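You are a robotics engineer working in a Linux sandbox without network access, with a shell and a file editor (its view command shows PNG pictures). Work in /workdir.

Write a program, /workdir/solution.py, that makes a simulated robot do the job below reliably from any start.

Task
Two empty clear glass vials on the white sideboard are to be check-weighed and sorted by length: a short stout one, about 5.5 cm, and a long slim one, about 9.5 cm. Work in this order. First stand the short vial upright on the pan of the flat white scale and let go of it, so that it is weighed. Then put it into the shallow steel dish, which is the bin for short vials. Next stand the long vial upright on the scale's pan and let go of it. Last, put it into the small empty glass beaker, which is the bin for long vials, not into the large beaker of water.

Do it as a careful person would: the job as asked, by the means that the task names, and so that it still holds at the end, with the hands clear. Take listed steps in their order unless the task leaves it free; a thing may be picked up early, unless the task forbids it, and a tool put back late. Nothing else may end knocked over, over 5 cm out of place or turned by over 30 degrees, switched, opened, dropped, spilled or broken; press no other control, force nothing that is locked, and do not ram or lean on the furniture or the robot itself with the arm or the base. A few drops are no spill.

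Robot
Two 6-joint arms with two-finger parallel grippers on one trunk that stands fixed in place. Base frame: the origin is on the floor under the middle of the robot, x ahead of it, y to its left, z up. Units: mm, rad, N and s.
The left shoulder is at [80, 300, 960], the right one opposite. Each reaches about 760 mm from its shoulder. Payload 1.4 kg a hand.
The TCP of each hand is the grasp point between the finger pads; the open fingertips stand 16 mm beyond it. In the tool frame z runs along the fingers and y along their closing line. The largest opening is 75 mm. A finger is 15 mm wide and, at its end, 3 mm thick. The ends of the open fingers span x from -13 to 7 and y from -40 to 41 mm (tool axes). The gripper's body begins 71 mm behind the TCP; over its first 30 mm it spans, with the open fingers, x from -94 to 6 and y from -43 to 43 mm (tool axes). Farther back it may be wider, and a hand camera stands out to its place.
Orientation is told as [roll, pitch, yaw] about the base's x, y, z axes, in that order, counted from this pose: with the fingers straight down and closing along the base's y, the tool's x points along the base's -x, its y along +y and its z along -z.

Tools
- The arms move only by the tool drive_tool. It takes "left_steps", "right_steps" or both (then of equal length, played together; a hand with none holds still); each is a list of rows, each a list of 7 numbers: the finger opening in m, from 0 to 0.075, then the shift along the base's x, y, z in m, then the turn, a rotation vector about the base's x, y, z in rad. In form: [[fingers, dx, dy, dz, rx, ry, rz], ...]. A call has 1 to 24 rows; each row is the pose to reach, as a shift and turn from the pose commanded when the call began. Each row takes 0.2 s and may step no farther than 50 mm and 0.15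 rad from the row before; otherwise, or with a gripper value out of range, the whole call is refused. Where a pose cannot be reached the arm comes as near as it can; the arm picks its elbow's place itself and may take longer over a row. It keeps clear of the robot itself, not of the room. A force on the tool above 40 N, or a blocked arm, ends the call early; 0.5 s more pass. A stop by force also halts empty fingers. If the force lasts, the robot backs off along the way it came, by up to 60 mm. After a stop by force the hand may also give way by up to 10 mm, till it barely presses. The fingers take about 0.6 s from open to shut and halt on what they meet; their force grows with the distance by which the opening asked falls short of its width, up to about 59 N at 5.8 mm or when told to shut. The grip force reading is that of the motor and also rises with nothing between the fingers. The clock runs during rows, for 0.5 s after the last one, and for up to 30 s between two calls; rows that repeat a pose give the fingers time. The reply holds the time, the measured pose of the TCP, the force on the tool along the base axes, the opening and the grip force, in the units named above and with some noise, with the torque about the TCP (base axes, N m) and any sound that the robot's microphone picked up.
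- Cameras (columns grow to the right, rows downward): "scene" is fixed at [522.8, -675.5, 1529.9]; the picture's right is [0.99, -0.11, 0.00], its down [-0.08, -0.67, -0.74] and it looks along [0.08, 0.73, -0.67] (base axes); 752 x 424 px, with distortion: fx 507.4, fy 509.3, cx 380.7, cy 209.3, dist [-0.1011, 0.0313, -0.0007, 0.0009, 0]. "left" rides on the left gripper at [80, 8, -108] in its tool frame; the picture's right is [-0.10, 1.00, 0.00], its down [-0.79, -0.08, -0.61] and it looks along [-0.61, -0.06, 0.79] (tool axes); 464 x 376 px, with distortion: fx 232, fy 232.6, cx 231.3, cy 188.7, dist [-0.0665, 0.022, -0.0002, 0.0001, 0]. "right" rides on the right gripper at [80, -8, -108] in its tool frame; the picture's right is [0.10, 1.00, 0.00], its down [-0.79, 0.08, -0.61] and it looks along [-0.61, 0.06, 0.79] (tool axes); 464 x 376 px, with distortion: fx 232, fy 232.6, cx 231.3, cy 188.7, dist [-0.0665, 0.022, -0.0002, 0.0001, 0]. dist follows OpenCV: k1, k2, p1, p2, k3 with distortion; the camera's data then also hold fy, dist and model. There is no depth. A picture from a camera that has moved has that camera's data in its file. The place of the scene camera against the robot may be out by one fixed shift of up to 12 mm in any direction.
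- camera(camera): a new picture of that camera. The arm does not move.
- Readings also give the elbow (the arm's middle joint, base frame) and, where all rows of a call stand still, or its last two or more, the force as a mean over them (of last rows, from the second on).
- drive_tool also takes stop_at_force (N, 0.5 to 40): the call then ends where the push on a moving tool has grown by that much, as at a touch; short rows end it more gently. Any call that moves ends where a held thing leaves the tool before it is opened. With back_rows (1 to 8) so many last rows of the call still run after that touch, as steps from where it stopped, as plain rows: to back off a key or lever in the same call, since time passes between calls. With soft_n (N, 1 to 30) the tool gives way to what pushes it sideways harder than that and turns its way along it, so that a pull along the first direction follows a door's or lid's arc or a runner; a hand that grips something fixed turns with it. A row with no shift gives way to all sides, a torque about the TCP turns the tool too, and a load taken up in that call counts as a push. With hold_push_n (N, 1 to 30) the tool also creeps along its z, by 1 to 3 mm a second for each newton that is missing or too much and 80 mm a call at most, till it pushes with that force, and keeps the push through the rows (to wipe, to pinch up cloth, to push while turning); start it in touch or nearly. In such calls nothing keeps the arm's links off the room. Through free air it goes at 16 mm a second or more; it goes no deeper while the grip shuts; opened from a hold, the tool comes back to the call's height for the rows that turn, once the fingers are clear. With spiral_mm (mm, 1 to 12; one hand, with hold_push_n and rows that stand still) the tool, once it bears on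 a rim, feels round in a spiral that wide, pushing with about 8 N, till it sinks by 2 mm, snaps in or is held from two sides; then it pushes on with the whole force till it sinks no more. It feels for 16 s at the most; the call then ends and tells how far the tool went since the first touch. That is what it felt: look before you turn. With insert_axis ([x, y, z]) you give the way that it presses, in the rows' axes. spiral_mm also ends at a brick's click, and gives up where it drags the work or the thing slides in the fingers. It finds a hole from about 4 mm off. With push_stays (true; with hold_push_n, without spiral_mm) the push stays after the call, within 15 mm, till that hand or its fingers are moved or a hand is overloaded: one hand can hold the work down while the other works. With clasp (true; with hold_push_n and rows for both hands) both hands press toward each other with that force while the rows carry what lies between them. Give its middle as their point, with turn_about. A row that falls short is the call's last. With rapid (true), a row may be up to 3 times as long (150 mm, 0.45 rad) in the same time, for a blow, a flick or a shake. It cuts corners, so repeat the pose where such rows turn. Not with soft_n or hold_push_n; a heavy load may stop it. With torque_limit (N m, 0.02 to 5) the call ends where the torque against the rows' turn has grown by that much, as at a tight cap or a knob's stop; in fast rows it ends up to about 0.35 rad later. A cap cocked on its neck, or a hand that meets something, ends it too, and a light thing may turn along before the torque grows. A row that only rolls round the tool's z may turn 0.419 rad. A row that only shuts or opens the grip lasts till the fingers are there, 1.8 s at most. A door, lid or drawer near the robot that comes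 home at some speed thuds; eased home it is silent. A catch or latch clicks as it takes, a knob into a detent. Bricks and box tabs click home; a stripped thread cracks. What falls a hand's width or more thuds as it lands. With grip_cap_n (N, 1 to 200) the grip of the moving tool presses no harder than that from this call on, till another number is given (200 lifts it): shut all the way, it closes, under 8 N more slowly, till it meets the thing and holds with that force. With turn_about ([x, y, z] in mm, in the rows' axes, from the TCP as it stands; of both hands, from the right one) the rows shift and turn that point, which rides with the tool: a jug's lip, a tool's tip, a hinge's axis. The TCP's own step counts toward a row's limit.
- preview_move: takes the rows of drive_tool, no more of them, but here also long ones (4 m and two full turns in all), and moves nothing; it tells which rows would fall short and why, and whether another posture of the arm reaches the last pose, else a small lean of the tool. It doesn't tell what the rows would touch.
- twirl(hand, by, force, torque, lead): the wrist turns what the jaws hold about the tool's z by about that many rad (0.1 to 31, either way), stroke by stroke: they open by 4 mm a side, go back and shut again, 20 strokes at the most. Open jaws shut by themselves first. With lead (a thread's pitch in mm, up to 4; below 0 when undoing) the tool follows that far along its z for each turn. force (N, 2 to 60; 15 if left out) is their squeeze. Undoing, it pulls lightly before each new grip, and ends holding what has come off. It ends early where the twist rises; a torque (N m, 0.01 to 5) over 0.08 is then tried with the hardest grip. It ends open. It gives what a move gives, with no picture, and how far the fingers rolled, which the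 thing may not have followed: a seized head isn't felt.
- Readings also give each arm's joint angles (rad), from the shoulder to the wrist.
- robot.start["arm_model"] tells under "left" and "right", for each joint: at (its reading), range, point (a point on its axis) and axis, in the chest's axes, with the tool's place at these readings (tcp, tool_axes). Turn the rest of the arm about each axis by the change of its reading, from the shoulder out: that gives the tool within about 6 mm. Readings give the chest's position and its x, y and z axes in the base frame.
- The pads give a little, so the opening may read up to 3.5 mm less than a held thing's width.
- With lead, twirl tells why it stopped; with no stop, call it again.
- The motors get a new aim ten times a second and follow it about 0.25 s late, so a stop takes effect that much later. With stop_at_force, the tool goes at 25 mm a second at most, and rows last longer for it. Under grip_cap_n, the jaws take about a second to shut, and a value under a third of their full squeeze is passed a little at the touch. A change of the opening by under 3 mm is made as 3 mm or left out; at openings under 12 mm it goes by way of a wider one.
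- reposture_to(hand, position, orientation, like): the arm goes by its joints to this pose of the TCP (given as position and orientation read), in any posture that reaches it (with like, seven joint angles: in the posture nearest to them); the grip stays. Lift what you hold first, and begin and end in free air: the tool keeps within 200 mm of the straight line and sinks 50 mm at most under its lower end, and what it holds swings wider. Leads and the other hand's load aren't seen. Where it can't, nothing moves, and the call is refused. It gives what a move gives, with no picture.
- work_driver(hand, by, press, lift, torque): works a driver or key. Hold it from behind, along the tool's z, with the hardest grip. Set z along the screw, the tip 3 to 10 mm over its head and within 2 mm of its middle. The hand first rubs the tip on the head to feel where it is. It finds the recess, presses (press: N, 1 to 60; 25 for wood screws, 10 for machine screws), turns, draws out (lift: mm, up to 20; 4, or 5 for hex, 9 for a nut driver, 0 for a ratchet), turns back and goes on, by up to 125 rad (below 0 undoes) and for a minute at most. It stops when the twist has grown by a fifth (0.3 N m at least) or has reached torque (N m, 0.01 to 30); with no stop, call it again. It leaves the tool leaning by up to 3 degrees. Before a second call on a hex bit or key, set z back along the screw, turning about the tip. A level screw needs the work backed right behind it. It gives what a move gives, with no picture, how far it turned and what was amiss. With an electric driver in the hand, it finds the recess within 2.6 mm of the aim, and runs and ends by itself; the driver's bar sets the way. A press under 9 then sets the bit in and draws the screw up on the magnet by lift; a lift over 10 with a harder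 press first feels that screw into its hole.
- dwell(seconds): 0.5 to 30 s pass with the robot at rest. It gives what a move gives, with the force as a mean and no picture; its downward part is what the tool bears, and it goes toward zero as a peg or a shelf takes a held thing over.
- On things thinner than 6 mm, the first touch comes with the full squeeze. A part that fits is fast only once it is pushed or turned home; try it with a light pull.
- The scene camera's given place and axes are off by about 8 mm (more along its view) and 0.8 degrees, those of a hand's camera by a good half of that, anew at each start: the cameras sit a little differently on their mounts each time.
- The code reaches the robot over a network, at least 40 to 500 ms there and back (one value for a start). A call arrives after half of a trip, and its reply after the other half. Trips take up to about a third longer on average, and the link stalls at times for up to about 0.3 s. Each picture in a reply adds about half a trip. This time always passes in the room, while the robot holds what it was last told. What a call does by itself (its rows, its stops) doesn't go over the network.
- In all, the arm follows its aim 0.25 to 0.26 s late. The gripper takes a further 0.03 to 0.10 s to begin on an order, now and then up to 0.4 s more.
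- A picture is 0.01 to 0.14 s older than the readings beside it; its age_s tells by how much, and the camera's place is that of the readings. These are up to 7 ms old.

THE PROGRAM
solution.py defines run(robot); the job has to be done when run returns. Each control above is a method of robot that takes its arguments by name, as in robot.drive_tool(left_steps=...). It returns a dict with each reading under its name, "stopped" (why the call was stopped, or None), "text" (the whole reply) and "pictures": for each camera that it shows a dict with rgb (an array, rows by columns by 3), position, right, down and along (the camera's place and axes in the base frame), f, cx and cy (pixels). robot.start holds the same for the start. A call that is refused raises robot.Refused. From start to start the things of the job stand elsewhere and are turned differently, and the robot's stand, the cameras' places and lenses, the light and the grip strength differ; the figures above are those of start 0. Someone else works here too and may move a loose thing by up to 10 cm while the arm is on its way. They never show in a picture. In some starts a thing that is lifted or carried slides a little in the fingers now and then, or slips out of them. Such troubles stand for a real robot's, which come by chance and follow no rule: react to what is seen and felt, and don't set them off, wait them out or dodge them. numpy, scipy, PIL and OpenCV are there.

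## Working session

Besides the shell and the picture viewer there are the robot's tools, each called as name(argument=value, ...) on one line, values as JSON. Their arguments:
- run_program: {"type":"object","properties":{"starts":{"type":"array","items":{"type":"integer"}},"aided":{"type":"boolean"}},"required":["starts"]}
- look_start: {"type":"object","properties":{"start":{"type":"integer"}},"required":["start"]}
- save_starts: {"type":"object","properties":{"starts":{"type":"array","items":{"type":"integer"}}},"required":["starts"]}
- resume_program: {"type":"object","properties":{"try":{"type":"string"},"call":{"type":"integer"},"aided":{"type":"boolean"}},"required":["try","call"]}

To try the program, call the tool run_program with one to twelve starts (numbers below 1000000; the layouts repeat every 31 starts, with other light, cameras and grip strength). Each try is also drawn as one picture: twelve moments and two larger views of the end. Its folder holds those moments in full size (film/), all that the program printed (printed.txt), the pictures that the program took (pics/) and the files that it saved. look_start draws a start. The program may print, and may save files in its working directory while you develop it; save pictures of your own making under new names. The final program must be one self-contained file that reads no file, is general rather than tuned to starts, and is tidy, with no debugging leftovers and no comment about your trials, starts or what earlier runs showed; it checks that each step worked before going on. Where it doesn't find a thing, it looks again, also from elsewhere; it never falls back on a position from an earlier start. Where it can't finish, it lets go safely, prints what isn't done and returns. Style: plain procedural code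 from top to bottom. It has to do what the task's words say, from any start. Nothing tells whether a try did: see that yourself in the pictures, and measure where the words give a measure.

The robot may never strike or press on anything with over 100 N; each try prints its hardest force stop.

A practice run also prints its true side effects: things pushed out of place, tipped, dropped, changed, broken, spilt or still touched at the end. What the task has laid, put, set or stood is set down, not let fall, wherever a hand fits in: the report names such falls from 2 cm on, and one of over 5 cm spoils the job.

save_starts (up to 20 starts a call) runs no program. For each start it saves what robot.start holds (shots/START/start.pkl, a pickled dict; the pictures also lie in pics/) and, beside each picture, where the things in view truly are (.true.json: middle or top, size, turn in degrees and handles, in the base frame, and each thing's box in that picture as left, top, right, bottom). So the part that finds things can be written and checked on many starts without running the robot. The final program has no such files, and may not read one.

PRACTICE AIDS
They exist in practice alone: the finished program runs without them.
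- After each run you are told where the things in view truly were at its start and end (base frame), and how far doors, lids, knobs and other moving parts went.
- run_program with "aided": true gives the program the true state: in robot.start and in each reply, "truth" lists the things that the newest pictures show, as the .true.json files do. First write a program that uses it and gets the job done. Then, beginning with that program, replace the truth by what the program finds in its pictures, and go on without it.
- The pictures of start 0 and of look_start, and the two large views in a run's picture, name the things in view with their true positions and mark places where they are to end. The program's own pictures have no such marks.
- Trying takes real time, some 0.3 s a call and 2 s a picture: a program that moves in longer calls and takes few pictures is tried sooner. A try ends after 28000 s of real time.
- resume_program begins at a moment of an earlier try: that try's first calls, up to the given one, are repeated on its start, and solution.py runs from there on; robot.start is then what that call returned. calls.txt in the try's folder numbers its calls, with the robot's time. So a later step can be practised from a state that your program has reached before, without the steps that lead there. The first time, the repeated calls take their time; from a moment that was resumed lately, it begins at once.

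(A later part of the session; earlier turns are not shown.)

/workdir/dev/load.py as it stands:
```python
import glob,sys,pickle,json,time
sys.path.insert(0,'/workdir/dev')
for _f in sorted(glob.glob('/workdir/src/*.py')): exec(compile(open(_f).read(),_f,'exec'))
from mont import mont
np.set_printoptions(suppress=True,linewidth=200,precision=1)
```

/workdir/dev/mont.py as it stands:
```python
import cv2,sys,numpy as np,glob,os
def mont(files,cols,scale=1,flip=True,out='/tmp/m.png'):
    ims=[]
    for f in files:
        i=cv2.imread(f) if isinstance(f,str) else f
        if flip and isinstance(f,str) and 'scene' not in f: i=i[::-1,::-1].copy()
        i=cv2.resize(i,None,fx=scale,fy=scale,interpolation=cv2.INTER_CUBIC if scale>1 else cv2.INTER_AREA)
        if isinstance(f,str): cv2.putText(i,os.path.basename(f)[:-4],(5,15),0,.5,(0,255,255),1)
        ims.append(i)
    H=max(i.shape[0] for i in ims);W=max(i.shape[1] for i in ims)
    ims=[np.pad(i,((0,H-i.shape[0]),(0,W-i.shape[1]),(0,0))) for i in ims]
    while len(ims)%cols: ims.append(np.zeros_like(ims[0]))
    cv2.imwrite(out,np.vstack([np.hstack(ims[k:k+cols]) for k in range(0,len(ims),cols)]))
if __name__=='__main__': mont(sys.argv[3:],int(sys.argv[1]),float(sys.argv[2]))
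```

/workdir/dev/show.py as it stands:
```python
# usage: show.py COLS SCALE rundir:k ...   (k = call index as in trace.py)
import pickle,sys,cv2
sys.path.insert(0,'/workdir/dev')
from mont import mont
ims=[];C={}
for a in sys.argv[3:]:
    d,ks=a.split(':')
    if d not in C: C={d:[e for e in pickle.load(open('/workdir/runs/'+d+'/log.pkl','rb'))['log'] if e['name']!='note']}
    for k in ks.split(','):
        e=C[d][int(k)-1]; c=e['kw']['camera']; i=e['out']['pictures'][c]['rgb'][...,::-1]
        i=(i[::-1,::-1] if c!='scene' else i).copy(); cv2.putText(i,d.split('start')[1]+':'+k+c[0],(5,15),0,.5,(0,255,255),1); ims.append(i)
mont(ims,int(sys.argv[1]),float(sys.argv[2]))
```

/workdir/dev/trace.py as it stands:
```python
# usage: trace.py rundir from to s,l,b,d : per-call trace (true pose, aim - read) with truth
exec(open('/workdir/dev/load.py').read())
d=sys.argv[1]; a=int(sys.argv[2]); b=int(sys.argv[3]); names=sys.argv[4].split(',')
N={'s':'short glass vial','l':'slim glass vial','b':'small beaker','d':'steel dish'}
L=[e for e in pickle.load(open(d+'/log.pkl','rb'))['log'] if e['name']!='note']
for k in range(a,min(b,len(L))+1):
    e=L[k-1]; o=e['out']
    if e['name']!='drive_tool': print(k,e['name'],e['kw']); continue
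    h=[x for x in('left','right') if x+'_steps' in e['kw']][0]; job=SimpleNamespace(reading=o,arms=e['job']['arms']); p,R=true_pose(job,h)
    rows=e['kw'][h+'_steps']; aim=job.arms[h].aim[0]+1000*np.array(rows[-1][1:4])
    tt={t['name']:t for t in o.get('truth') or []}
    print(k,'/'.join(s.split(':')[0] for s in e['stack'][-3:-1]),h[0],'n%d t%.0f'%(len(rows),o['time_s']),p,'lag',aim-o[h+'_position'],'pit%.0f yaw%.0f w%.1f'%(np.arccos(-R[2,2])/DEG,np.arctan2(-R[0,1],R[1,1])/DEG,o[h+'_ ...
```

run_program(starts=[40,41,42,43,44,45,46,47,48,49,50,51], aided=true)

```text
start 40: the program ran to its end; ended at 241 s after 125 calls; force stops 0; side effects: none; picture: runs/012_start40/film.png
truly, at the start (base frame, mm): short glass vial middle [553.0, 66.0, 827.0], turned -105.0 degrees; kitchen scale pan top [648.0, -70.0, 818.0], turned -90.0 degrees; return dish top [538.0, 209.0, 804.0], turned 163.0 degrees; slim glass vial middle [585.0, -313.0, 847.0], turned -99.0 degrees; small beaker middle [801.0, -235.0, 836.0], turned 44.0 degrees; steel dish middle [538.0, 209.0, 811.0], turned 163.0 degrees; cleaner start button middle [577.0, 400.0, 839.0], slid to -0.0 (shut 0.0, open 2.0); kitchen scale tare button middle [544.0, -125.0, 819.0], slid to -0.0 (shut 0.0, open 2.0); cleaner lid middle [646.0, 400.0, 918.0], turned to -0.0 degrees (shut 0.0, open 105.0); ultrasonic cleaner middle [650.0, 400.0, 857.0], turned -90.0 degrees; citrus stock bottle middle [680.0, -390.0, 862.0], turned -90.0 degrees; stock bottle cap middle [680.0, -390.0, 918.0], turned -90.0 degrees; kitchen scale middle [630.0, -70.0, 809.0], turned -90.0 degrees; amber stock bottle middle [680.0, -490.0, 862.0], turned -90.0 degrees; stock bottle cap middle [680.0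, -490.0, 918.0], turned -90.0 degrees; large beaker middle [600.0, 590.0, 862.0], turned -90.0 degrees
truly, at the end (base frame, mm): short glass vial middle [537.0, 212.0, 831.0], turned -98.0 degrees; kitchen scale pan top [648.0, -70.0, 818.0], turned -90.0 degrees; return dish top [538.0, 209.0, 804.0], turned 163.0 degrees; slim glass vial middle [801.0, -237.0, 850.0], turned -85.0 degrees; small beaker middle [801.0, -235.0, 836.0], turned 44.0 degrees; cleaner start button middle [577.0, 400.0, 839.0], slid to -0.0 (shut 0.0, open 2.0); cleaner lid middle [646.0, 400.0, 918.0], turned to -0.0 degrees (shut 0.0, open 105.0); steel dish middle [538.0, 209.0, 811.0], turned 163.0 degrees; stock bottle cap middle [680.0, -390.0, 918.0], turned -90.0 degrees; ultrasonic cleaner middle [650.0, 400.0, 857.0], turned -90.0 degrees; stock bottle cap middle [680.0, -490.0, 918.0], turned -90.0 degrees; citrus stock bottle middle [680.0, -390.0, 862.0], turned -90.0 degrees; kitchen scale tare button middle [544.0, -125.0, 819.0], slid to -0.0 (shut 0.0, open 2.0); large beaker middle [600.0, 590.0, 862.0], turned -90.0 degrees; amber stock bottle middle [680.0, -490.0, 862.0], turned -90.0 degrees; kitchen scale middle [630.0, -70.0, 809.0], turned -90.0 degrees
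truly, parts that move: cleaner start button slides from 0 (shut) to 2 (open) mm: -0 at the start, -0 to -0 on the way, -0 at the end; kitchen scale tare button slides from 0 (shut) to 2 (open) mm: -0 at the start, -0 to -0 on the way, -0 at the end; cleaner lid turns from 0 (shut) to 105 (open) degrees: -0 at the start, -0 to -0 on the way, -0 at the end; top sideboard drawer slides from 0 (shut) to 308 (open) mm: 0 at the start, 0 to 0 on the way, 0 at the end
Done: both vials are weighed and sorted.

start 41: the program ran to its end; ended at 232 s after 129 calls; force stops 0; side effects: none; picture: runs/012_start41/film.png
truly, at the start (base frame, mm): short glass vial middle [607.0, 83.0, 827.0], turned 119.0 degrees; kitchen scale pan top [648.0, -70.0, 818.0], turned -90.0 degrees; return dish top [624.0, 188.0, 804.0], turned -5.0 degrees; slim glass vial middle [549.0, -190.0, 847.0], turned 121.0 degrees; small beaker middle [653.0, -295.0, 836.0], turned 89.0 degrees; kitchen scale tare button middle [544.0, -125.0, 819.0], slid to -0.0 (shut 0.0, open 2.0); steel dish middle [624.0, 188.0, 811.0], turned -5.0 degrees; cleaner lid middle [646.0, 400.0, 918.0], turned to -0.0 degrees (shut 0.0, open 105.0); ultrasonic cleaner middle [650.0, 400.0, 857.0], turned -90.0 degrees; citrus stock bottle middle [680.0, -390.0, 862.0], turned -90.0 degrees; stock bottle cap middle [680.0, -390.0, 918.0], turned -90.0 degrees; kitchen scale middle [630.0, -70.0, 809.0], turned -90.0 degrees; amber stock bottle middle [680.0, -490.0, 862.0], turned -90.0 degrees; stock bottle cap middle [680.0, -490.0, 918.0], turned -90.0 degrees; large beaker middle [600.0, 590.0, 862.0], turned -90.0 degrees; ultrasonic cleaner cord middle [830.0, 267.0, 824.0]
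truly, at the end (base frame, mm): short glass vial middle [622.0, 188.0, 831.0], turned 175.0 degrees; kitchen scale pan top [648.0, -70.0, 818.0], turned -90.0 degrees; return dish top [624.0, 188.0, 804.0], turned -5.0 degrees; slim glass vial middle [659.0, -296.0, 850.0], turned 91.0 degrees; small beaker middle [653.0, -295.0, 836.0], turned 89.0 degrees; cleaner lid middle [646.0, 400.0, 918.0], turned to -0.0 degrees (shut 0.0, open 105.0); stock bottle cap middle [680.0, -390.0, 918.0], turned -90.0 degrees; ultrasonic cleaner middle [650.0, 400.0, 857.0], turned -90.0 degrees; stock bottle cap middle [680.0, -490.0, 918.0], turned -90.0 degrees; citrus stock bottle middle [680.0, -390.0, 862.0], turned -90.0 degrees; kitchen scale tare button middle [544.0, -125.0, 819.0], slid to -0.0 (shut 0.0, open 2.0); large beaker middle [600.0, 590.0, 862.0], turned -90.0 degrees; steel dish middle [624.0, 188.0, 811.0], turned -5.0 degrees; amber stock bottle middle [680.0, -490.0, 862.0], turned -90.0 degrees; kitchen scale middle [630.0, -70.0, 809.0], turned -90.0 degrees
truly, parts that move: kitchen scale tare button slides from 0 (shut) to 2 (open) mm: -0 at the start, -0 to -0 on the way, -0 at the end; cleaner lid turns from 0 (shut) to 105 (open) degrees: -0 at the start, -0 to -0 on the way, -0 at the end; top sideboard drawer slides from 0 (shut) to 308 (open) mm: 0 at the start, 0 to 0 on the way, 0 at the end; cleaner start button slides from 0 (shut) to 2 (open) mm: -0 at the start, -0 to -0 on the way, -0 at the end; middle sideboard drawer slides from 0 (shut) to 308 (open) mm: 0 at the start, 0 to 0 on the way, 0 at the end
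Done: both vials are weighed and sorted.

start 42: the program ran to its end; ended at 288 s after 140 calls; force stops 0; side effects: none; picture: runs/012_start42/film.png
truly, at the start (base frame, mm): short glass vial middle [480.0, 183.0, 827.0], turned 9.0 degrees; kitchen scale pan top [648.0, -20.0, 818.0], turned -90.0 degrees; return dish top [637.0, 145.0, 804.0], turned -176.0 degrees; slim glass vial middle [490.0, -127.0, 847.0], turned -160.0 degrees; small beaker middle [785.0, -292.0, 836.0], turned -55.0 degrees; kitchen scale tare button middle [544.0, -75.0, 819.0], slid to -0.0 (shut 0.0, open 2.0); citrus stock bottle middle [680.0, -340.0, 862.0], turned -90.0 degrees; stock bottle cap middle [680.0, -340.0, 918.0], turned -90.0 degrees; cleaner lid middle [646.0, 450.0, 918.0], turned to -0.0 degrees (shut 0.0, open 105.0); steel dish middle [637.0, 145.0, 811.0], turned -176.0 degrees; ultrasonic cleaner middle [650.0, 450.0, 857.0], turned -90.0 degrees; amber stock bottle middle [680.0, -440.0, 862.0], turned -90.0 degrees; stock bottle cap middle [680.0, -440.0, 918.0], turned -90.0 degrees; kitchen scale middle [630.0, -20.0, 809.0], turned -90.0 degrees; large beaker middle [600.0, 640.0, 862.0], turned -90.0 degrees; top sideboard drawer middle [612.0, 50.0, 630.0], slid to 0.0 (shut 0.0, open 308.0)
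truly, at the end (base frame, mm): short glass vial middle [641.0, 146.0, 831.0], turned -26.0 degrees; kitchen scale pan top [648.0, -20.0, 818.0], turned -90.0 degrees; return dish top [637.0, 145.0, 804.0], turned -176.0 degrees; slim glass vial middle [776.0, -289.0, 851.0], turned 150.0 degrees; small beaker middle [783.0, -292.0, 836.0], turned -54.0 degrees; cleaner lid middle [646.0, 450.0, 918.0], turned to -0.0 degrees (shut 0.0, open 105.0); stock bottle cap middle [680.0, -340.0, 918.0], turned -90.0 degrees; stock bottle cap middle [680.0, -440.0, 918.0], turned -90.0 degrees; ultrasonic cleaner middle [650.0, 450.0, 857.0], turned -90.0 degrees; citrus stock bottle middle [680.0, -340.0, 862.0], turned -90.0 degrees; amber stock bottle middle [680.0, -440.0, 862.0], turned -90.0 degrees; kitchen scale tare button middle [544.0, -75.0, 819.0], slid to -0.0 (shut 0.0, open 2.0); large beaker middle [600.0, 640.0, 862.0], turned -90.0 degrees; steel dish middle [637.0, 145.0, 811.0], turned -176.0 degrees
truly, parts that move: kitchen scale tare button slides from 0 (shut) to 2 (open) mm: -0 at the start, -0 to -0 on the way, -0 at the end; cleaner lid turns from 0 (shut) to 105 (open) degrees: -0 at the start, -0 to -0 on the way, -0 at the end; top sideboard drawer slides from 0 (shut) to 308 (open) mm: 0 at the start, 0 to 0 on the way, 0 at the end; cleaner start button slides from 0 (shut) to 2 (open) mm: -0 at the start, -0 to -0 on the way, -0 at the end
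Done: both vials are weighed and sorted.

start 43: the program ran to its end; ended at 241 s after 126 calls; force stops 0; side effects: none; picture: runs/012_start43/film.png
truly, at the start (base frame, mm): short glass vial middle [541.0, 47.0, 827.0], turned 88.0 degrees; kitchen scale pan top [698.0, -20.0, 818.0], turned -90.0 degrees; return dish top [670.0, 209.0, 804.0], turned -23.0 degrees; slim glass vial middle [547.0, -168.0, 847.0], turned 119.0 degrees; small beaker middle [657.0, -257.0, 836.0], turned -160.0 degrees; steel dish middle [670.0, 209.0, 811.0], turned -23.0 degrees; kitchen scale tare button middle [594.0, -75.0, 819.0], slid to -0.0 (shut 0.0, open 2.0); citrus stock bottle middle [730.0, -340.0, 862.0], turned -90.0 degrees; stock bottle cap middle [730.0, -340.0, 918.0], turned -90.0 degrees; cleaner lid middle [696.0, 450.0, 918.0], turned to -0.0 degrees (shut 0.0, open 105.0); ultrasonic cleaner middle [700.0, 450.0, 857.0], turned -90.0 degrees; amber stock bottle middle [730.0, -440.0, 862.0], turned -90.0 degrees; stock bottle cap middle [730.0, -440.0, 918.0], turned -90.0 degrees; kitchen scale middle [680.0, -20.0, 809.0], turned -90.0 degrees; large beaker middle [650.0, 640.0, 862.0], turned -90.0 degrees; top sideboard drawer middle [662.0, 50.0, 630.0], slid to 0.0 (shut 0.0, open 308.0)
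truly, at the end (base frame, mm): short glass vial middle [671.0, 213.0, 831.0], turned 73.0 degrees; kitchen scale pan top [698.0, -20.0, 818.0], turned -90.0 degrees; return dish top [670.0, 209.0, 804.0], turned -23.0 degrees; slim glass vial middle [663.0, -258.0, 850.0], turned 94.0 degrees; small beaker middle [657.0, -258.0, 836.0], turned -160.0 degrees; cleaner lid middle [696.0, 450.0, 918.0], turned to -0.0 degrees (shut 0.0, open 105.0); stock bottle cap middle [730.0, -340.0, 918.0], turned -90.0 degrees; stock bottle cap middle [730.0, -440.0, 918.0], turned -90.0 degrees; ultrasonic cleaner middle [700.0, 450.0, 857.0], turned -90.0 degrees; citrus stock bottle middle [730.0, -340.0, 862.0], turned -90.0 degrees; steel dish middle [670.0, 209.0, 811.0], turned -23.0 degrees; amber stock bottle middle [730.0, -440.0, 862.0], turned -90.0 degrees; kitchen scale tare button middle [594.0, -75.0, 819.0], slid to -0.0 (shut 0.0, open 2.0); large beaker middle [650.0, 640.0, 862.0], turned -90.0 degrees
truly, parts that move: kitchen scale tare button slides from 0 (shut) to 2 (open) mm: -0 at the start, -0 to -0 on the way, -0 at the end; cleaner lid turns from 0 (shut) to 105 (open) degrees: -0 at the start, -0 to -0 on the way, -0 at the end; top sideboard drawer slides from 0 (shut) to 308 (open) mm: 0 at the start, 0 to 0 on the way, 0 at the end; cleaner start button slides from 0 (shut) to 2 (open) mm: -0 at the start, -0 to -0 on the way, -0 at the end
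Done: both vials are weighed and sorted.

start 44: the program ran to its end; ended at 265 s after 131 calls; force stops 0; side effects: none; picture: runs/012_start44/film.png
truly, at the start (base frame, mm): short glass vial middle [506.0, 47.0, 827.0], turned -119.0 degrees; kitchen scale pan top [648.0, -70.0, 818.0], turned -90.0 degrees; return dish top [608.0, 187.0, 804.0], turned -33.0 degrees; slim glass vial middle [497.0, -105.0, 847.0], turned 89.0 degrees; small beaker middle [616.0, -257.0, 836.0], turned -166.0 degrees; kitchen scale tare button middle [544.0, -125.0, 819.0], slid to -0.0 (shut 0.0, open 2.0); steel dish middle [608.0, 187.0, 811.0], turned -33.0 degrees; cleaner lid middle [646.0, 400.0, 918.0], turned to -0.0 degrees (shut 0.0, open 105.0); ultrasonic cleaner middle [650.0, 400.0, 857.0], turned -90.0 degrees; citrus stock bottle middle [680.0, -390.0, 862.0], turned -90.0 degrees; stock bottle cap middle [680.0, -390.0, 918.0], turned -90.0 degrees; kitchen scale middle [630.0, -70.0, 809.0], turned -90.0 degrees; amber stock bottle middle [680.0, -490.0, 862.0], turned -90.0 degrees; stock bottle cap middle [680.0, -490.0, 918.0], turned -90.0 degrees; large beaker middle [600.0, 590.0, 862.0], turned -90.0 degrees; ultrasonic cleaner cord middle [830.0, 267.0, 824.0]
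truly, at the end (base frame, mm): short glass vial middle [612.0, 185.0, 831.0], turned -82.0 degrees; kitchen scale pan top [648.0, -70.0, 818.0], turned -90.0 degrees; return dish top [608.0, 187.0, 804.0], turned -33.0 degrees; slim glass vial middle [621.0, -259.0, 850.0], turned 95.0 degrees; small beaker middle [616.0, -257.0, 836.0], turned -166.0 degrees; cleaner lid middle [646.0, 400.0, 918.0], turned to -0.0 degrees (shut 0.0, open 105.0); stock bottle cap middle [680.0, -390.0, 918.0], turned -90.0 degrees; ultrasonic cleaner middle [650.0, 400.0, 857.0], turned -90.0 degrees; stock bottle cap middle [680.0, -490.0, 918.0], turned -90.0 degrees; citrus stock bottle middle [680.0, -390.0, 862.0], turned -90.0 degrees; kitchen scale tare button middle [544.0, -125.0, 819.0], slid to -0.0 (shut 0.0, open 2.0); steel dish middle [608.0, 187.0, 811.0], turned -33.0 degrees; amber stock bottle middle [680.0, -490.0, 862.0], turned -90.0 degrees; kitchen scale middle [630.0, -70.0, 809.0], turned -90.0 degrees
truly, parts that move: kitchen scale tare button slides from 0 (shut) to 2 (open) mm: -0 at the start, -0 to -0 on the way, -0 at the end; cleaner lid turns from 0 (shut) to 105 (open) degrees: -0 at the start, -0 to -0 on the way, -0 at the end; top sideboard drawer slides from 0 (shut) to 308 (open) mm: 0 at the start, 0 to 0 on the way, 0 at the end; cleaner start button slides from 0 (shut) to 2 (open) mm: -0 at the start, -0 to -0 on the way, -0 at the end
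Done: both vials are weighed and sorted.

start 45: the program ran to its end; ended at 259 s after 129 calls; force stops 0; side effects: none; picture: runs/012_start45/film.png
truly, at the start (base frame, mm): short glass vial middle [516.0, 135.0, 827.0], turned -173.0 degrees; kitchen scale pan top [648.0, -70.0, 818.0], turned -90.0 degrees; return dish top [622.0, 126.0, 804.0], turned 6.0 degrees; slim glass vial middle [510.0, -237.0, 847.0], turned 15.0 degrees; small beaker middle [652.0, -262.0, 836.0], turned 95.0 degrees; kitchen scale tare button middle [544.0, -125.0, 819.0], slid to -0.0 (shut 0.0, open 2.0); cleaner lid middle [646.0, 400.0, 918.0], turned to -0.0 degrees (shut 0.0, open 105.0); ultrasonic cleaner middle [650.0, 400.0, 857.0], turned -90.0 degrees; steel dish middle [622.0, 126.0, 811.0], turned 6.0 degrees; citrus stock bottle middle [680.0, -390.0, 862.0], turned -90.0 degrees; stock bottle cap middle [680.0, -390.0, 918.0], turned -90.0 degrees; kitchen scale middle [630.0, -70.0, 809.0], turned -90.0 degrees; amber stock bottle middle [680.0, -490.0, 862.0], turned -90.0 degrees; stock bottle cap middle [680.0, -490.0, 918.0], turned -90.0 degrees; large beaker middle [600.0, 590.0, 862.0], turned -90.0 degrees; ultrasonic cleaner cord middle [830.0, 267.0, 824.0]
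truly, at the end (base frame, mm): short glass vial middle [617.0, 129.0, 831.0], turned 144.0 degrees; kitchen scale pan top [648.0, -70.0, 818.0], turned -90.0 degrees; return dish top [622.0, 126.0, 804.0], turned 6.0 degrees; slim glass vial middle [593.0, -205.0, 850.0], turned 9.0 degrees; small beaker middle [586.0, -207.0, 836.0], turned 97.0 degrees; cleaner lid middle [646.0, 400.0, 918.0], turned to -0.0 degrees (shut 0.0, open 105.0); stock bottle cap middle [680.0, -390.0, 918.0], turned -90.0 degrees; ultrasonic cleaner middle [650.0, 400.0, 857.0], turned -90.0 degrees; stock bottle cap middle [680.0, -490.0, 918.0], turned -90.0 degrees; citrus stock bottle middle [680.0, -390.0, 862.0], turned -90.0 degrees; kitchen scale tare button middle [544.0, -125.0, 819.0], slid to -0.0 (shut 0.0, open 2.0); large beaker middle [600.0, 590.0, 862.0], turned -90.0 degrees; amber stock bottle middle [680.0, -490.0, 862.0], turned -90.0 degrees; steel dish middle [622.0, 126.0, 811.0], turned 6.0 degrees; kitchen scale middle [630.0, -70.0, 809.0], turned -90.0 degrees
truly, parts that move: kitchen scale tare button slides from 0 (shut) to 2 (open) mm: -0 at the start, -0 to -0 on the way, -0 at the end; cleaner lid turns from 0 (shut) to 105 (open) degrees: -0 at the start, -0 to -0 on the way, -0 at the end; top sideboard drawer slides from 0 (shut) to 308 (open) mm: 0 at the start, 0 to 0 on the way, 0 at the end; cleaner start button slides from 0 (shut) to 2 (open) mm: -0 at the start, -0 to -0 on the way, -0 at the end
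Done: both vials are weighed and sorted.

start 46: the program ran to its end; ended at 255 s after 124 calls; force stops 0; side effects: none; picture: runs/012_start46/film.png
truly, at the start (base frame, mm): short glass vial middle [572.0, 119.0, 827.0], turned 28.0 degrees; kitchen scale pan top [648.0, -20.0, 818.0], turned -90.0 degrees; return dish top [529.0, 249.0, 804.0], turned -78.0 degrees; slim glass vial middle [529.0, -179.0, 847.0], turned 174.0 degrees; small beaker middle [702.0, -183.0, 836.0], turned 87.0 degrees; steel dish middle [529.0, 249.0, 811.0], turned -78.0 degrees; kitchen scale tare button middle [544.0, -75.0, 819.0], slid to -0.0 (shut 0.0, open 2.0); citrus stock bottle middle [680.0, -340.0, 862.0], turned -90.0 degrees; stock bottle cap middle [680.0, -340.0, 918.0], turned -90.0 degrees; cleaner lid middle [646.0, 450.0, 918.0], turned to -0.0 degrees (shut 0.0, open 105.0); ultrasonic cleaner middle [650.0, 450.0, 857.0], turned -90.0 degrees; amber stock bottle middle [680.0, -440.0, 862.0], turned -90.0 degrees; stock bottle cap middle [680.0, -440.0, 918.0], turned -90.0 degrees; kitchen scale middle [630.0, -20.0, 809.0], turned -90.0 degrees; top sideboard drawer middle [612.0, 50.0, 630.0], slid to 0.0 (shut 0.0, open 308.0); ultrasonic cleaner cord middle [830.0, 317.0, 824.0]
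truly, at the end (base frame, mm): short glass vial middle [536.0, 249.0, 831.0], turned 37.0 degrees; kitchen scale pan top [648.0, -20.0, 818.0], turned -90.0 degrees; return dish top [529.0, 249.0, 804.0], turned -78.0 degrees; slim glass vial middle [702.0, -182.0, 850.0], turned -171.0 degrees; small beaker middle [702.0, -183.0, 836.0], turned 87.0 degrees; steel dish middle [529.0, 249.0, 811.0], turned -78.0 degrees; cleaner lid middle [646.0, 450.0, 918.0], turned to -0.0 degrees (shut 0.0, open 105.0); stock bottle cap middle [680.0, -340.0, 918.0], turned -90.0 degrees; stock bottle cap middle [680.0, -440.0, 918.0], turned -90.0 degrees; ultrasonic cleaner middle [650.0, 450.0, 857.0], turned -90.0 degrees; citrus stock bottle middle [680.0, -340.0, 862.0], turned -90.0 degrees; amber stock bottle middle [680.0, -440.0, 862.0], turned -90.0 degrees; kitchen scale tare button middle [544.0, -75.0, 819.0], slid to -0.0 (shut 0.0, open 2.0)
truly, parts that move: kitchen scale tare button slides from 0 (shut) to 2 (open) mm: -0 at the start, -0 to -0 on the way, -0 at the end; cleaner lid turns from 0 (shut) to 105 (open) degrees: -0 at the start, -0 to -0 on the way, -0 at the end; top sideboard drawer slides from 0 (shut) to 308 (open) mm: 0 at the start, 0 to 0 on the way, 0 at the end; cleaner start button slides from 0 (shut) to 2 (open) mm: -0 at the start, -0 to -0 on the way, -0 at the end; middle sideboard drawer slides from 0 (shut) to 308 (open) mm: 0 at the start, 0 to 0 on the way, 0 at the end
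Done: both vials are weighed and sorted.

start 47: the program ran to its end; ended at 246 s after 123 calls; force stops 0; side effects: none; picture: runs/012_start47/film.png
truly, at the start (base frame, mm): short glass vial middle [504.0, 131.0, 827.0], turned -86.0 degrees; kitchen scale pan top [648.0, -70.0, 818.0], turned -90.0 degrees; return dish top [620.0, 108.0, 804.0], turned -34.0 degrees; slim glass vial middle [524.0, -221.0, 847.0], turned -154.0 degrees; small beaker middle [802.0, -261.0, 836.0], turned -61.0 degrees; cleaner start button middle [577.0, 400.0, 839.0], slid to -0.0 (shut 0.0, open 2.0); kitchen scale tare button middle [544.0, -125.0, 819.0], slid to -0.0 (shut 0.0, open 2.0); cleaner lid middle [646.0, 400.0, 918.0], turned to -0.0 degrees (shut 0.0, open 105.0); ultrasonic cleaner middle [650.0, 400.0, 857.0], turned -90.0 degrees; citrus stock bottle middle [680.0, -390.0, 862.0], turned -90.0 degrees; stock bottle cap middle [680.0, -390.0, 918.0], turned -90.0 degrees; steel dish middle [620.0, 108.0, 811.0], turned -34.0 degrees; kitchen scale middle [630.0, -70.0, 809.0], turned -90.0 degrees; amber stock bottle middle [680.0, -490.0, 862.0], turned -90.0 degrees; stock bottle cap middle [680.0, -490.0, 918.0], turned -90.0 degrees; large beaker middle [600.0, 590.0, 862.0], turned -90.0 degrees
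truly, at the end (base frame, mm): short glass vial middle [607.0, 94.0, 831.0], turned -118.0 degrees; kitchen scale pan top [648.0, -70.0, 818.0], turned -90.0 degrees; return dish top [620.0, 108.0, 804.0], turned -34.0 degrees; slim glass vial middle [800.0, -265.0, 850.0], turned -174.0 degrees; small beaker middle [800.0, -262.0, 836.0], turned -62.0 degrees; cleaner start button middle [577.0, 400.0, 839.0], slid to -0.0 (shut 0.0, open 2.0); cleaner lid middle [646.0, 400.0, 918.0], turned to -0.0 degrees (shut 0.0, open 105.0); stock bottle cap middle [680.0, -390.0, 918.0], turned -90.0 degrees; ultrasonic cleaner middle [650.0, 400.0, 857.0], turned -90.0 degrees; stock bottle cap middle [680.0, -490.0, 918.0], turned -90.0 degrees; citrus stock bottle middle [680.0, -390.0, 862.0], turned -90.0 degrees; kitchen scale tare button middle [544.0, -125.0, 819.0], slid to -0.0 (shut 0.0, open 2.0); amber stock bottle middle [680.0, -490.0, 862.0], turned -90.0 degrees; steel dish middle [620.0, 108.0, 811.0], turned -34.0 degrees; kitchen scale middle [630.0, -70.0, 809.0], turned -90.0 degrees
truly, parts that move: cleaner start button slides from 0 (shut) to 2 (open) mm: -0 at the start, -0 to -0 on the way, -0 at the end; kitchen scale tare button slides from 0 (shut) to 2 (open) mm: -0 at the start, -0 to -0 on the way, -0 at the end; cleaner lid turns from 0 (shut) to 105 (open) degrees: -0 at the start, -0 to -0 on the way, -0 at the end; top sideboard drawer slides from 0 (shut) to 308 (open) mm: 0 at the start, 0 to 0 on the way, 0 at the end
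Done: both vials are weighed and sorted.

start 48: the program ran to its end; ended at 326 s after 143 calls; force stops 0; side effects: none; picture: runs/012_start48/film.png
truly, at the start (base frame, mm): short glass vial middle [538.0, -17.0, 827.0], turned -173.0 degrees; kitchen scale pan top [698.0, -70.0, 818.0], turned -90.0 degrees; return dish top [568.0, 212.0, 804.0], turned 91.0 degrees; slim glass vial middle [610.0, -253.0, 847.0], turned -48.0 degrees; small beaker middle [764.0, -258.0, 836.0], turned -57.0 degrees; steel dish middle [568.0, 212.0, 811.0], turned 91.0 degrees; kitchen scale tare button middle [594.0, -125.0, 819.0], slid to -0.0 (shut 0.0, open 2.0); cleaner lid middle [696.0, 400.0, 918.0], turned to -0.0 degrees (shut 0.0, open 105.0); ultrasonic cleaner middle [700.0, 400.0, 857.0], turned -90.0 degrees; citrus stock bottle middle [730.0, -390.0, 862.0], turned -90.0 degrees; stock bottle cap middle [730.0, -390.0, 918.0], turned -90.0 degrees; kitchen scale middle [680.0, -70.0, 809.0], turned -90.0 degrees; amber stock bottle middle [730.0, -490.0, 862.0], turned -90.0 degrees; large beaker middle [650.0, 590.0, 862.0], turned -90.0 degrees
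truly, at the end (base frame, mm): short glass vial middle [554.0, 198.0, 831.0], turned -134.0 degrees; kitchen scale pan top [698.0, -70.0, 818.0], turned -90.0 degrees; return dish top [568.0, 212.0, 804.0], turned 91.0 degrees; slim glass vial middle [770.0, -252.0, 850.0], turned -50.0 degrees; small beaker middle [764.0, -258.0, 836.0], turned -57.0 degrees; steel dish middle [568.0, 212.0, 811.0], turned 91.0 degrees; cleaner lid middle [696.0, 400.0, 918.0], turned to -0.0 degrees (shut 0.0, open 105.0); stock bottle cap middle [730.0, -390.0, 918.0], turned -90.0 degrees; ultrasonic cleaner middle [700.0, 400.0, 857.0], turned -90.0 degrees; kitchen scale tare button middle [594.0, -125.0, 819.0], slid to -0.0 (shut 0.0, open 2.0); stock bottle cap middle [730.0, -490.0, 918.0], turned -90.0 degrees; citrus stock bottle middle [730.0, -390.0, 862.0], turned -90.0 degrees; large beaker middle [650.0, 590.0, 862.0], turned -90.0 degrees; amber stock bottle middle [730.0, -490.0, 862.0], turned -90.0 degrees
truly, parts that move: kitchen scale tare button slides from 0 (shut) to 2 (open) mm: -0 at the start, -0 to -0 on the way, -0 at the end; cleaner lid turns from 0 (shut) to 105 (open) degrees: -0 at the start, -0 to -0 on the way, -0 at the end; cleaner start button slides from 0 (shut) to 2 (open) mm: -0 at the start, -0 to -0 on the way, -0 at the end; top sideboard drawer slides from 0 (shut) to 308 (open) mm: 0 at the start, 0 to 0 on the way, 0 at the end
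Done: both vials are weighed and sorted.

start 49: the program ran to its end; ended at 267 s after 131 calls; force stops 0; side effects: none; picture: runs/012_start49/film.png
truly, at the start (base frame, mm): short glass vial middle [607.0, 2.0, 827.0], turned -32.0 degrees; kitchen scale pan top [698.0, -120.0, 818.0], turned -90.0 degrees; return dish top [689.0, 146.0, 804.0], turned -73.0 degrees; slim glass vial middle [667.0, -294.0, 847.0], turned 12.0 degrees; small beaker middle [804.0, -334.0, 836.0], turned 101.0 degrees; cleaner lid middle [696.0, 350.0, 918.0], turned to -0.0 degrees (shut 0.0, open 105.0); ultrasonic cleaner middle [700.0, 350.0, 857.0], turned -90.0 degrees; steel dish middle [689.0, 146.0, 811.0], turned -73.0 degrees; kitchen scale middle [680.0, -120.0, 809.0], turned -90.0 degrees; large beaker middle [650.0, 540.0, 862.0], turned -90.0 degrees; citrus stock bottle middle [730.0, -440.0, 862.0], turned -90.0 degrees; stock bottle cap middle [730.0, -440.0, 918.0], turned -90.0 degrees; amber stock bottle middle [730.0, -540.0, 862.0], turned -90.0 degrees; stock bottle cap middle [730.0, -540.0, 918.0], turned -90.0 degrees; top sideboard drawer middle [662.0, -50.0, 630.0], slid to 0.0 (shut 0.0, open 308.0)
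truly, at the end (base frame, mm): short glass vial middle [695.0, 145.0, 831.0], turned -48.0 degrees; kitchen scale pan top [698.0, -120.0, 818.0], turned -90.0 degrees; return dish top [689.0, 146.0, 804.0], turned -73.0 degrees; slim glass vial middle [811.0, -346.0, 850.0], turned -7.0 degrees; small beaker middle [816.0, -345.0, 836.0], turned 106.0 degrees; cleaner lid middle [696.0, 350.0, 918.0], turned to -0.0 degrees (shut 0.0, open 105.0); kitchen scale tare button middle [594.0, -175.0, 819.0], slid to -0.0 (shut 0.0, open 2.0); ultrasonic cleaner middle [700.0, 350.0, 857.0], turned -90.0 degrees; large beaker middle [650.0, 540.0, 862.0], turned -90.0 degrees; stock bottle cap middle [730.0, -440.0, 918.0], turned -90.0 degrees; citrus stock bottle middle [730.0, -440.0, 862.0], turned -90.0 degrees; stock bottle cap middle [730.0, -540.0, 918.0], turned -90.0 degrees; amber stock bottle middle [730.0, -540.0, 862.0], turned -90.0 degrees; steel dish middle [689.0, 146.0, 811.0], turned -73.0 degrees; kitchen scale middle [680.0, -120.0, 809.0], turned -90.0 degrees
truly, parts that move: cleaner lid turns from 0 (shut) to 105 (open) degrees: -0 at the start, -0 to -0 on the way, -0 at the end; top sideboard drawer slides from 0 (shut) to 308 (open) mm: 0 at the start, 0 to 0 on the way, 0 at the end; cleaner start button slides from 0 (shut) to 2 (open) mm: -0 at the start, -0 to -0 on the way, -0 at the end; kitchen scale tare button slides from 0 (shut) to 2 (open) mm: -0 at the start, -0 to -0 on the way, -0 at the end; middle sideboard drawer slides from 0 (shut) to 308 (open) mm: 0 at the start, 0 to 0 on the way, 0 at the end
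Done: both vials are weighed and sorted.

start 50: the program ran to its end; ended at 292 s after 140 calls; force stops 0; side effects: none; picture: runs/012_start50/film.png
truly, at the start (base frame, mm): short glass vial middle [512.0, 72.0, 827.0], turned -78.0 degrees; kitchen scale pan top [648.0, -70.0, 818.0], turned -90.0 degrees; slim glass vial middle [536.0, -214.0, 847.0], turned 120.0 degrees; small beaker middle [825.0, -262.0, 836.0], turned 109.0 degrees; cleaner start button middle [577.0, 400.0, 839.0], slid to -0.0 (shut 0.0, open 2.0); kitchen scale tare button middle [544.0, -125.0, 819.0], slid to -0.0 (shut 0.0, open 2.0); cleaner lid middle [646.0, 400.0, 918.0], turned to -0.0 degrees (shut 0.0, open 105.0); ultrasonic cleaner middle [650.0, 400.0, 857.0], turned -90.0 degrees; steel dish middle [635.0, 186.0, 811.0], turned -22.0 degrees; citrus stock bottle middle [680.0, -390.0, 862.0], turned -90.0 degrees; stock bottle cap middle [680.0, -390.0, 918.0], turned -90.0 degrees; kitchen scale middle [630.0, -70.0, 809.0], turned -90.0 degrees; amber stock bottle middle [680.0, -490.0, 862.0], turned -90.0 degrees; stock bottle cap middle [680.0, -490.0, 918.0], turned -90.0 degrees; large beaker middle [600.0, 590.0, 862.0], turned -90.0 degrees; ultrasonic cleaner cord middle [830.0, 267.0, 824.0]
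truly, at the end (base frame, mm): short glass vial middle [639.0, 186.0, 831.0], turned -56.0 degrees; kitchen scale pan top [648.0, -70.0, 818.0], turned -90.0 degrees; return dish top [635.0, 186.0, 804.0], turned -22.0 degrees; slim glass vial middle [820.0, -260.0, 850.0], turned 86.0 degrees; small beaker middle [825.0, -262.0, 836.0], turned 109.0 degrees; cleaner start button middle [577.0, 400.0, 839.0], slid to -0.0 (shut 0.0, open 2.0); cleaner lid middle [646.0, 400.0, 918.0], turned to -0.0 degrees (shut 0.0, open 105.0); stock bottle cap middle [680.0, -390.0, 918.0], turned -90.0 degrees; ultrasonic cleaner middle [650.0, 400.0, 857.0], turned -90.0 degrees; stock bottle cap middle [680.0, -490.0, 918.0], turned -90.0 degrees; citrus stock bottle middle [680.0, -390.0, 862.0], turned -90.0 degrees; kitchen scale tare button middle [544.0, -125.0, 819.0], slid to -0.0 (shut 0.0, open 2.0); amber stock bottle middle [680.0, -490.0, 862.0], turned -90.0 degrees; steel dish middle [635.0, 186.0, 811.0], turned -22.0 degrees; kitchen scale middle [630.0, -70.0, 809.0], turned -90.0 degrees
truly, parts that move: cleaner start button slides from 0 (shut) to 2 (open) mm: -0 at the start, -0 to -0 on the way, -0 at the end; kitchen scale tare button slides from 0 (shut) to 2 (open) mm: -0 at the start, -0 to -0 on the way, -0 at the end; cleaner lid turns from 0 (shut) to 105 (open) degrees: -0 at the start, -0 to -0 on the way, -0 at the end; top sideboard drawer slides from 0 (shut) to 308 (open) mm: 0 at the start, 0 to 0 on the way, 0 at the end
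Done: both vials are weighed and sorted.

start 51: the program ran to its end; ended at 230 s after 131 calls; force stops 0; side effects: none; picture: runs/012_start51/film.png
truly, at the start (base frame, mm): short glass vial middle [558.0, 67.0, 827.0], turned -5.0 degrees; kitchen scale pan top [648.0, -70.0, 818.0], turned -90.0 degrees; return dish top [519.0, 211.0, 804.0], turned 178.0 degrees; slim glass vial middle [534.0, -319.0, 847.0], turned 155.0 degrees; small beaker middle [625.0, -282.0, 836.0], turned -132.0 degrees; steel dish middle [519.0, 211.0, 811.0], turned 178.0 degrees; kitchen scale tare button middle [544.0, -125.0, 819.0], slid to -0.0 (shut 0.0, open 2.0); cleaner lid middle [646.0, 400.0, 918.0], turned to -0.0 degrees (shut 0.0, open 105.0); ultrasonic cleaner middle [650.0, 400.0, 857.0], turned -90.0 degrees; citrus stock bottle middle [680.0, -390.0, 862.0], turned -90.0 degrees; stock bottle cap middle [680.0, -390.0, 918.0], turned -90.0 degrees; kitchen scale middle [630.0, -70.0, 809.0], turned -90.0 degrees; amber stock bottle middle [680.0, -490.0, 862.0], turned -90.0 degrees; stock bottle cap middle [680.0, -490.0, 918.0], turned -90.0 degrees; large beaker middle [600.0, 590.0, 862.0], turned -90.0 degrees; ultrasonic cleaner cord middle [830.0, 267.0, 824.0]
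truly, at the end (base frame, mm): short glass vial middle [499.0, 206.0, 831.0], turned 49.0 degrees; kitchen scale pan top [648.0, -70.0, 818.0], turned -90.0 degrees; return dish top [519.0, 211.0, 804.0], turned 178.0 degrees; slim glass vial middle [629.0, -286.0, 850.0], turned 176.0 degrees; small beaker middle [626.0, -284.0, 836.0], turned -133.0 degrees; cleaner lid middle [646.0, 400.0, 918.0], turned to -0.0 degrees (shut 0.0, open 105.0); steel dish middle [519.0, 211.0, 811.0], turned 178.0 degrees; stock bottle cap middle [680.0, -390.0, 918.0], turned -90.0 degrees; ultrasonic cleaner middle [650.0, 400.0, 857.0], turned -90.0 degrees; stock bottle cap middle [680.0, -490.0, 918.0], turned -90.0 degrees; citrus stock bottle middle [680.0, -390.0, 862.0], turned -90.0 degrees; kitchen scale tare button middle [544.0, -125.0, 819.0], slid to -0.0 (shut 0.0, open 2.0); large beaker middle [600.0, 590.0, 862.0], turned -90.0 degrees; amber stock bottle middle [680.0, -490.0, 862.0], turned -90.0 degrees; kitchen scale middle [630.0, -70.0, 809.0], turned -90.0 degrees
truly, parts that move: kitchen scale tare button slides from 0 (shut) to 2 (open) mm: -0 at the start, -0 to -0 on the way, -0 at the end; cleaner lid turns from 0 (shut) to 105 (open) degrees: -0 at the start, -0 to -0 on the way, -0 at the end; top sideboard drawer slides from 0 (shut) to 308 (open) mm: 0 at the start, 0 to 0 on the way, 0 at the end; cleaner start button slides from 0 (shut) to 2 (open) mm: -0 at the start, -0 to -0 on the way, -0 at the end; middle sideboard drawer slides from 0 (shut) to 308 (open) mm: 0 at the start, 0 to 0 on the way, 0 at the end
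Done: both vials are weighed and sorted.
```

```bash
cd /workdir; python3 dev/rep.py 1 runs/012_* | cut -c1-190 | grep -v release
```

```text
== 012_start40 OK t0/0 125 calls r0/1 r0/1 r4/1 r9/11
   96   long vial shifts [ 2.  0. -4.] tilt 1->0 in set_down/back_off/set_fingers
   119 lower_into_beaker right -> True  err(ahead,side,up) [ 4.1 -3.8 -1.3] tilt est 11 true 11 foot 812 vial-beaker [-8.2 -2.4]
   120   long vial shifts [ 10.   1. -10.] tilt 11->2 in set_down/back_off/set_fingers
== 012_start41 OK t0/0 129 calls r0/23 r0/7 r0/2 r9/1
   35 update_grip  -> None  err(ahead,side,up) [0.6 1.2 3. ] tilt est 1 true 21 foot 822
   35 update_lean  -> None  err(ahead,side,up) [0.6 1.2 3. ] tilt est 1 true 21 foot 822
   39 update_grip  -> None  err(ahead,side,up) [0.6 0.4 4.3] tilt est 1 true 21 foot 836
   39 update_lean  -> None  err(ahead,side,up) [0.6 0.4 4.3] tilt est 1 true 21 foot 836
   39 hover scale -> [626.5 -45.3 818.    0.    0.4  52.    1. ]  err(ahead,side,up) [0.6 0.4 4.3] tilt est 1 true 21 foot 836
   43 feel_down right -> True  err(ahead,side,up) [0.1 1.2 3.1] tilt est 1 true 23 foot 818
   45   short vial shifts [10.  4. -2.] tilt 23->0 in set_down/back_off/set_fingers
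   48 sight short vial -> ([ 0.3 -0.7  0. ] 0.33)  err [-10.1  -2.8]
   59   short vial shifts [-3.  4.  1.] tilt 0->0 in take/set_fingers
   72   short vial shifts [-2. -1. -2.] tilt 7->0 in set_down/back_off/set_fingers
   85   long vial shifts [-3. -2.  0.] tilt 0->1 in take/set_fingers
   120 relocate beaker -> True  err [  2.8 -15. ] score 0.60
   123 lower_into_beaker right -> True  err(ahead,side,up) [-3.8 -0.4 -0.6] tilt est 0 true 1 foot 812 vial-beaker [ 5. -1.]
   124   long vial shifts [ 1.  0. -9.] tilt 1->1 in set_down/back_off/set_fingers
== 012_start42 OK t0/15 140 calls weak0.14 NO:take weak0.17 r0/0 r0/1 r0/3 r8/14
   26 sight short vial -> ([ 2.4 -1.8  0. ] 0.14)  err [1.6 3.1]
   28 take  -> None  
   36 sight short vial -> ([ 1.2 -0.9 -0. ] 0.17)  err [4.  4.3]
   128 travel left -> False  
   130 relocate beaker -> True  err [  1.3 -12. ] score 0.73
   133   beaker shifts [-2.  0.  0.] tilt 0->0 in set_down/lower_into_beaker/move
   133 lower_into_beaker right -> True  err(ahead,side,up) [ 6.1 -1.  -0.1] tilt est 11 true 14 foot 811 vial-beaker [-5.8  0.1]
   134   long vial shifts [-2.  0. -8.] tilt 14->15 in set_down/back_off/set_fingers
== 012_start43 OK t0/0 126 calls r0/2 r0/4 r0/1 r7/1
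   18 find beaker -> True  err [ 8.8 -3. ] score 0.64
   69   short vial shifts [-1.  1. -1.] tilt 4->0 in set_down/back_off/set_fingers
   120 lower_into_beaker right -> True  err(ahead,side,up) [-2.3 -2.2  0.4] tilt est 0 true 1 foot 810 vial-beaker [ 4.9 -1.3]
   121   long vial shifts [ 1.  1. -7.] tilt 1->0 in set_down/back_off/set_fingers
== 012_start44 OK t0/0 131 calls r0/1 r0/6 r0/2 r11/3
   65 update_grip  -> None  err(ahead,side,up) [ 5.6 -0.2 -5.3] tilt est 0 true 8 foot 825
   65 update_lean  -> None  err(ahead,side,up) [ 5.6 -0.2 -5.3] tilt est 3 true 8 foot 825
   65 hover dish -> [610.5 187.5 804.    0.    0.1  52.    0.1]  err(ahead,side,up) [ 5.6 -0.2 -5.3] tilt est 3 true 8 foot 825
   74   short vial shifts [ 2.  0. -1.] tilt 6->0 in set_down/back_off/set_fingers
   87   long vial shifts [-3. -2.  0.] tilt 0->0 in take/set_fingers
   122 relocate beaker -> True  err [  4.5 -13.5] score 0.68
   125 lower_into_beaker right -> True  err(ahead,side,up) [-1.1  2.   1.1] tilt est 0 true 3 foot 814 vial-beaker [ 1.8 -2.1]
   126   long vial shifts [  3.   0. -11.] tilt 3->0 in set_down/back_off/set_fingers
== 012_start45 OK t0/0 129 calls r0/1 r0/3 r0/1 beaker85 NO:relocate r8/0
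   27   short vial shifts [ 0. -4.  1.] tilt 0->0 in take/set_fingers
   101   beaker shifts [-66.  55.   0.] tilt 0->0 in spot/look_down_on/travel/move
   102 relocate beaker -> False  err [ 69.7 -58. ] score 0.29
   123 lower_into_beaker right -> True  err(ahead,side,up) [-4.2 -0.3  0.5] tilt est 0 true 0 foot 811 vial-beaker [ 7.1 -0.2]
   124   long vial shifts [ 0.  1. -8.] tilt 0->0 in set_down/back_off/set_fingers
== 012_start46 OK t0/0 124 calls r0/1 r0/0 r0/2 r7/3
   80   long vial shifts [-4.  0.  0.] tilt 0->1 in take/set_fingers
   118 lower_into_beaker right -> True  err(ahead,side,up) [-1.1 -2.6 -0.5] tilt est 4 true 3 foot 810 vial-beaker [-1.   0.2]
   119   long vial shifts [ 1.  1. -8.] tilt 3->0 in set_down/back_off/set_fingers
== 012_start47 OK t0/0 123 calls r0/0 r0/0 r0/1 beaker2 r6/7
   27   short vial shifts [-5.  2.  1.] tilt 0->1 in take/set_fingers
   35 update_grip  -> None  err(ahead,side,up) [10.7 -3.3 -1.8] tilt est 1 true 1 foot 843
   35 update_lean  -> None  err(ahead,side,up) [10.7 -3.3 -1.8] tilt est 2 true 1 foot 843
   35 hover scale -> [646.7 -53.4 818.    0.   -0.7  52.    0.5]  err(ahead,side,up) [10.7 -3.3 -1.8] tilt est 2 true 1 foot 843
   38 feel_down left -> True  err(ahead,side,up) [ 9.9 -2.7 -2. ] tilt est 0 true 0 foot 818
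   43 sight short vial -> ([ 0.5  0.5 -0. ] 0.3)  err [ 5.6 -8.4]
   78   long vial shifts [-3. -1.  0.] tilt 0->1 in take/set_fingers
   116   beaker shifts [-2. -1.  0.] tilt 0->0 in set_down/lower_into_beaker/move
   117 lower_into_beaker right -> True  err(ahead,side,up) [ 2.6  3.  -1.5] tilt est 7 true 7 foot 809 vial-beaker [-7.1 -2.7]
   118   long vial shifts [ 5.  0. -7.] tilt 7->2 in set_down/back_off/set_fingers
== 012_start48 OK t0/0 143 calls weak0.16 r0/2 stop let_go r0/1 r0/1 r5/3
   24 sight short vial -> ([ 0.2 -2.2 -0. ] 0.16)  err [1.3 5.5]
   60 ! take/move stopped in row 6 (right hand): the held thing left the tool; 
   60 take  -> {hand=right width=20.7 pitch=1.01 foot=[32.3  0.  19.2]}  err(ahead,side,up) [-2.9  1.  24.3] tilt est 0 true 0 foot 818
   62 let_go  -> None  
   137 lower_into_beaker right -> True  err(ahead,side,up) [ 1.2 -0.9 -0.5] tilt est 3 true 3 foot 808 vial-beaker [-0.1 -1. ]
   138   long vial shifts [ 8.  5. -6.] tilt 3->3 in set_down/back_off/set_fingers
== 012_start49 OK t0/20 131 calls r0/2 r0/5 r3/1 YES:bin_moved beaker7 beaker8 r12/17
   67   short vial shifts [ 0. -2. -2.] tilt 5->0 in set_down/back_off/set_fingers
   92   long vial shifts [-1. -1. -3.] tilt 1->0 in set_down/back_off/set_fingers
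   111 travel left -> False  
   113 relocate beaker -> True  err [ 16.8 -17.5] score 0.73
   114 travel left -> False  
   115 relocate beaker -> True  err [ 19.8 -19. ] score 0.74
   115 spot left beaker -> True  err [ 19.8 -19. ]
   115 bin_moved left beaker -> True  
   119 travel left -> False  
   121 relocate beaker -> True  err [ 18.3 -19. ] score 0.73
   123   beaker shifts [ 5. -6.  0.] tilt 0->0 in set_down/lower_into_beaker/move
   124   beaker shifts [ 7. -5.  0.] tilt 0->0 in set_down/lower_into_beaker/move
   124 lower_into_beaker right -> True  err(ahead,side,up) [ 3.5 -4.4  1.3] tilt est 15 true 17 foot 815 vial-beaker [-2.8 -3.2]
   125   long vial shifts [ -2.   2. -12.] tilt 17->20 in set_down/back_off/set_fingers
== 012_start50 OK t0/20 140 calls stop NO:take weak0.15 r0/2 r0/1 r0/2 r22/18
   27 ! take/set_fingers stopped in row 1 (right hand): the held thing left the tool; 
   27   short vial shifts [-4. -6.  1.] tilt 0->0 in take/set_fingers
   29 take  -> None  
   35 sight short vial -> ([ 5.  -5.6  0. ] 0.15)  err [-0.3  4.3]
   93   long vial shifts [-3. -2.  0.] tilt 0->1 in take/set_fingers
   129 relocate beaker -> True  err [ 20.2 -20. ] score 0.68
   130 travel left -> False  
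   131 relocate beaker -> True  err [ 14.2 -12.5] score 0.70
   131 spot left beaker -> True  err [ 14.2 -12.5]
   134 lower_into_beaker right -> True  err(ahead,side,up) [-3.7  1.6 -2.3] tilt est 15 true 18 foot 825 vial-beaker [-3.1 -2.9]
   135   long vial shifts [ -2.   5. -22.] tilt 18->20 in set_down/back_off/set_fingers
== 012_start51 OK t0/0 131 calls r0/1 r0/3 r0/2 r11/0 beaker2
   57   short vial shifts [-4. -2.  1.] tilt 0->0 in take/set_fingers
   125 lower_into_beaker right -> True  err(ahead,side,up) [-1.2 -1.   0.1] tilt est 0 true 0 foot 814 vial-beaker [ 3.9 -2.1]
   126   long vial shifts [  0.   1. -11.] tilt 0->1 in set_down/back_off/set_fingers
   127   beaker shifts [ 1. -2.  0.] tilt 0->0 in set_down/back_off/move
```

```bash
cd /workdir; python3 dev/rep.py 2 runs/012_start41 | cut -c1-150 | sed -n 16,34p;  python3 dev/show.py 3 1.1 012_start41:29,31,34,35,38,44
```

```text
   24 sight short vial -> ([-0.7  1.3 -0. ] 0.26)  err [-0.7  4. ]
   26 sight short vial -> ([ 1.4 -2.7 -0. ] 0.3)  err [-1.4  5.3]
   30 take  -> {hand=right width=20.7 pitch=0.93 foot=[26.1 -0.  20.8]}  err(ahead,side,up) [2.4 2.  0.8] tilt est 0 true 0 foot 822
   31 update_grip  -> None  err(ahead,side,up) [2.4 2.  1.3] tilt est 0 true 0 foot 822
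   31 plan_setting scale -> ([626.5 -45.3 818.    0.    0.4  52.    1. ] 1.09)  
   35 update_grip  -> None  err(ahead,side,up) [0.6 1.2 3. ] tilt est 1 true 21 foot 822
   35 measure_lean  -> 0.93  
   35 update_lean  -> None  err(ahead,side,up) [0.6 1.2 3. ] tilt est 1 true 21 foot 822
   35 plan_setting scale -> ([626.5 -45.3 818.    0.    0.4  52.    1. ] 1.0)  
   39 update_grip  -> None  err(ahead,side,up) [0.6 0.4 4.3] tilt est 1 true 21 foot 836
   39 measure_lean  -> 0.93  
   39 update_lean  -> None  err(ahead,side,up) [0.6 0.4 4.3] tilt est 1 true 21 foot 836
   39 hover scale -> [626.5 -45.3 818.    0.    0.4  52.    1. ]  err(ahead,side,up) [0.6 0.4 4.3] tilt est 1 true 21 foot 836
   43 feel_down right -> True  err(ahead,side,up) [0.1 1.2 3.1] tilt est 1 true 23 foot 818
   44 measure_lean  -> 0.93  
   45   short vial shifts [10.  4. -2.] tilt 23->0 in set_down/back_off/set_fingers
   45 release short vial foot 818->818 tilt 23->0
   46 set_down scale -> True  
   48 sight short vial -> ([ 0.3 -0.7  0. ] 0.33)  err [-10.1  -2.8]
```

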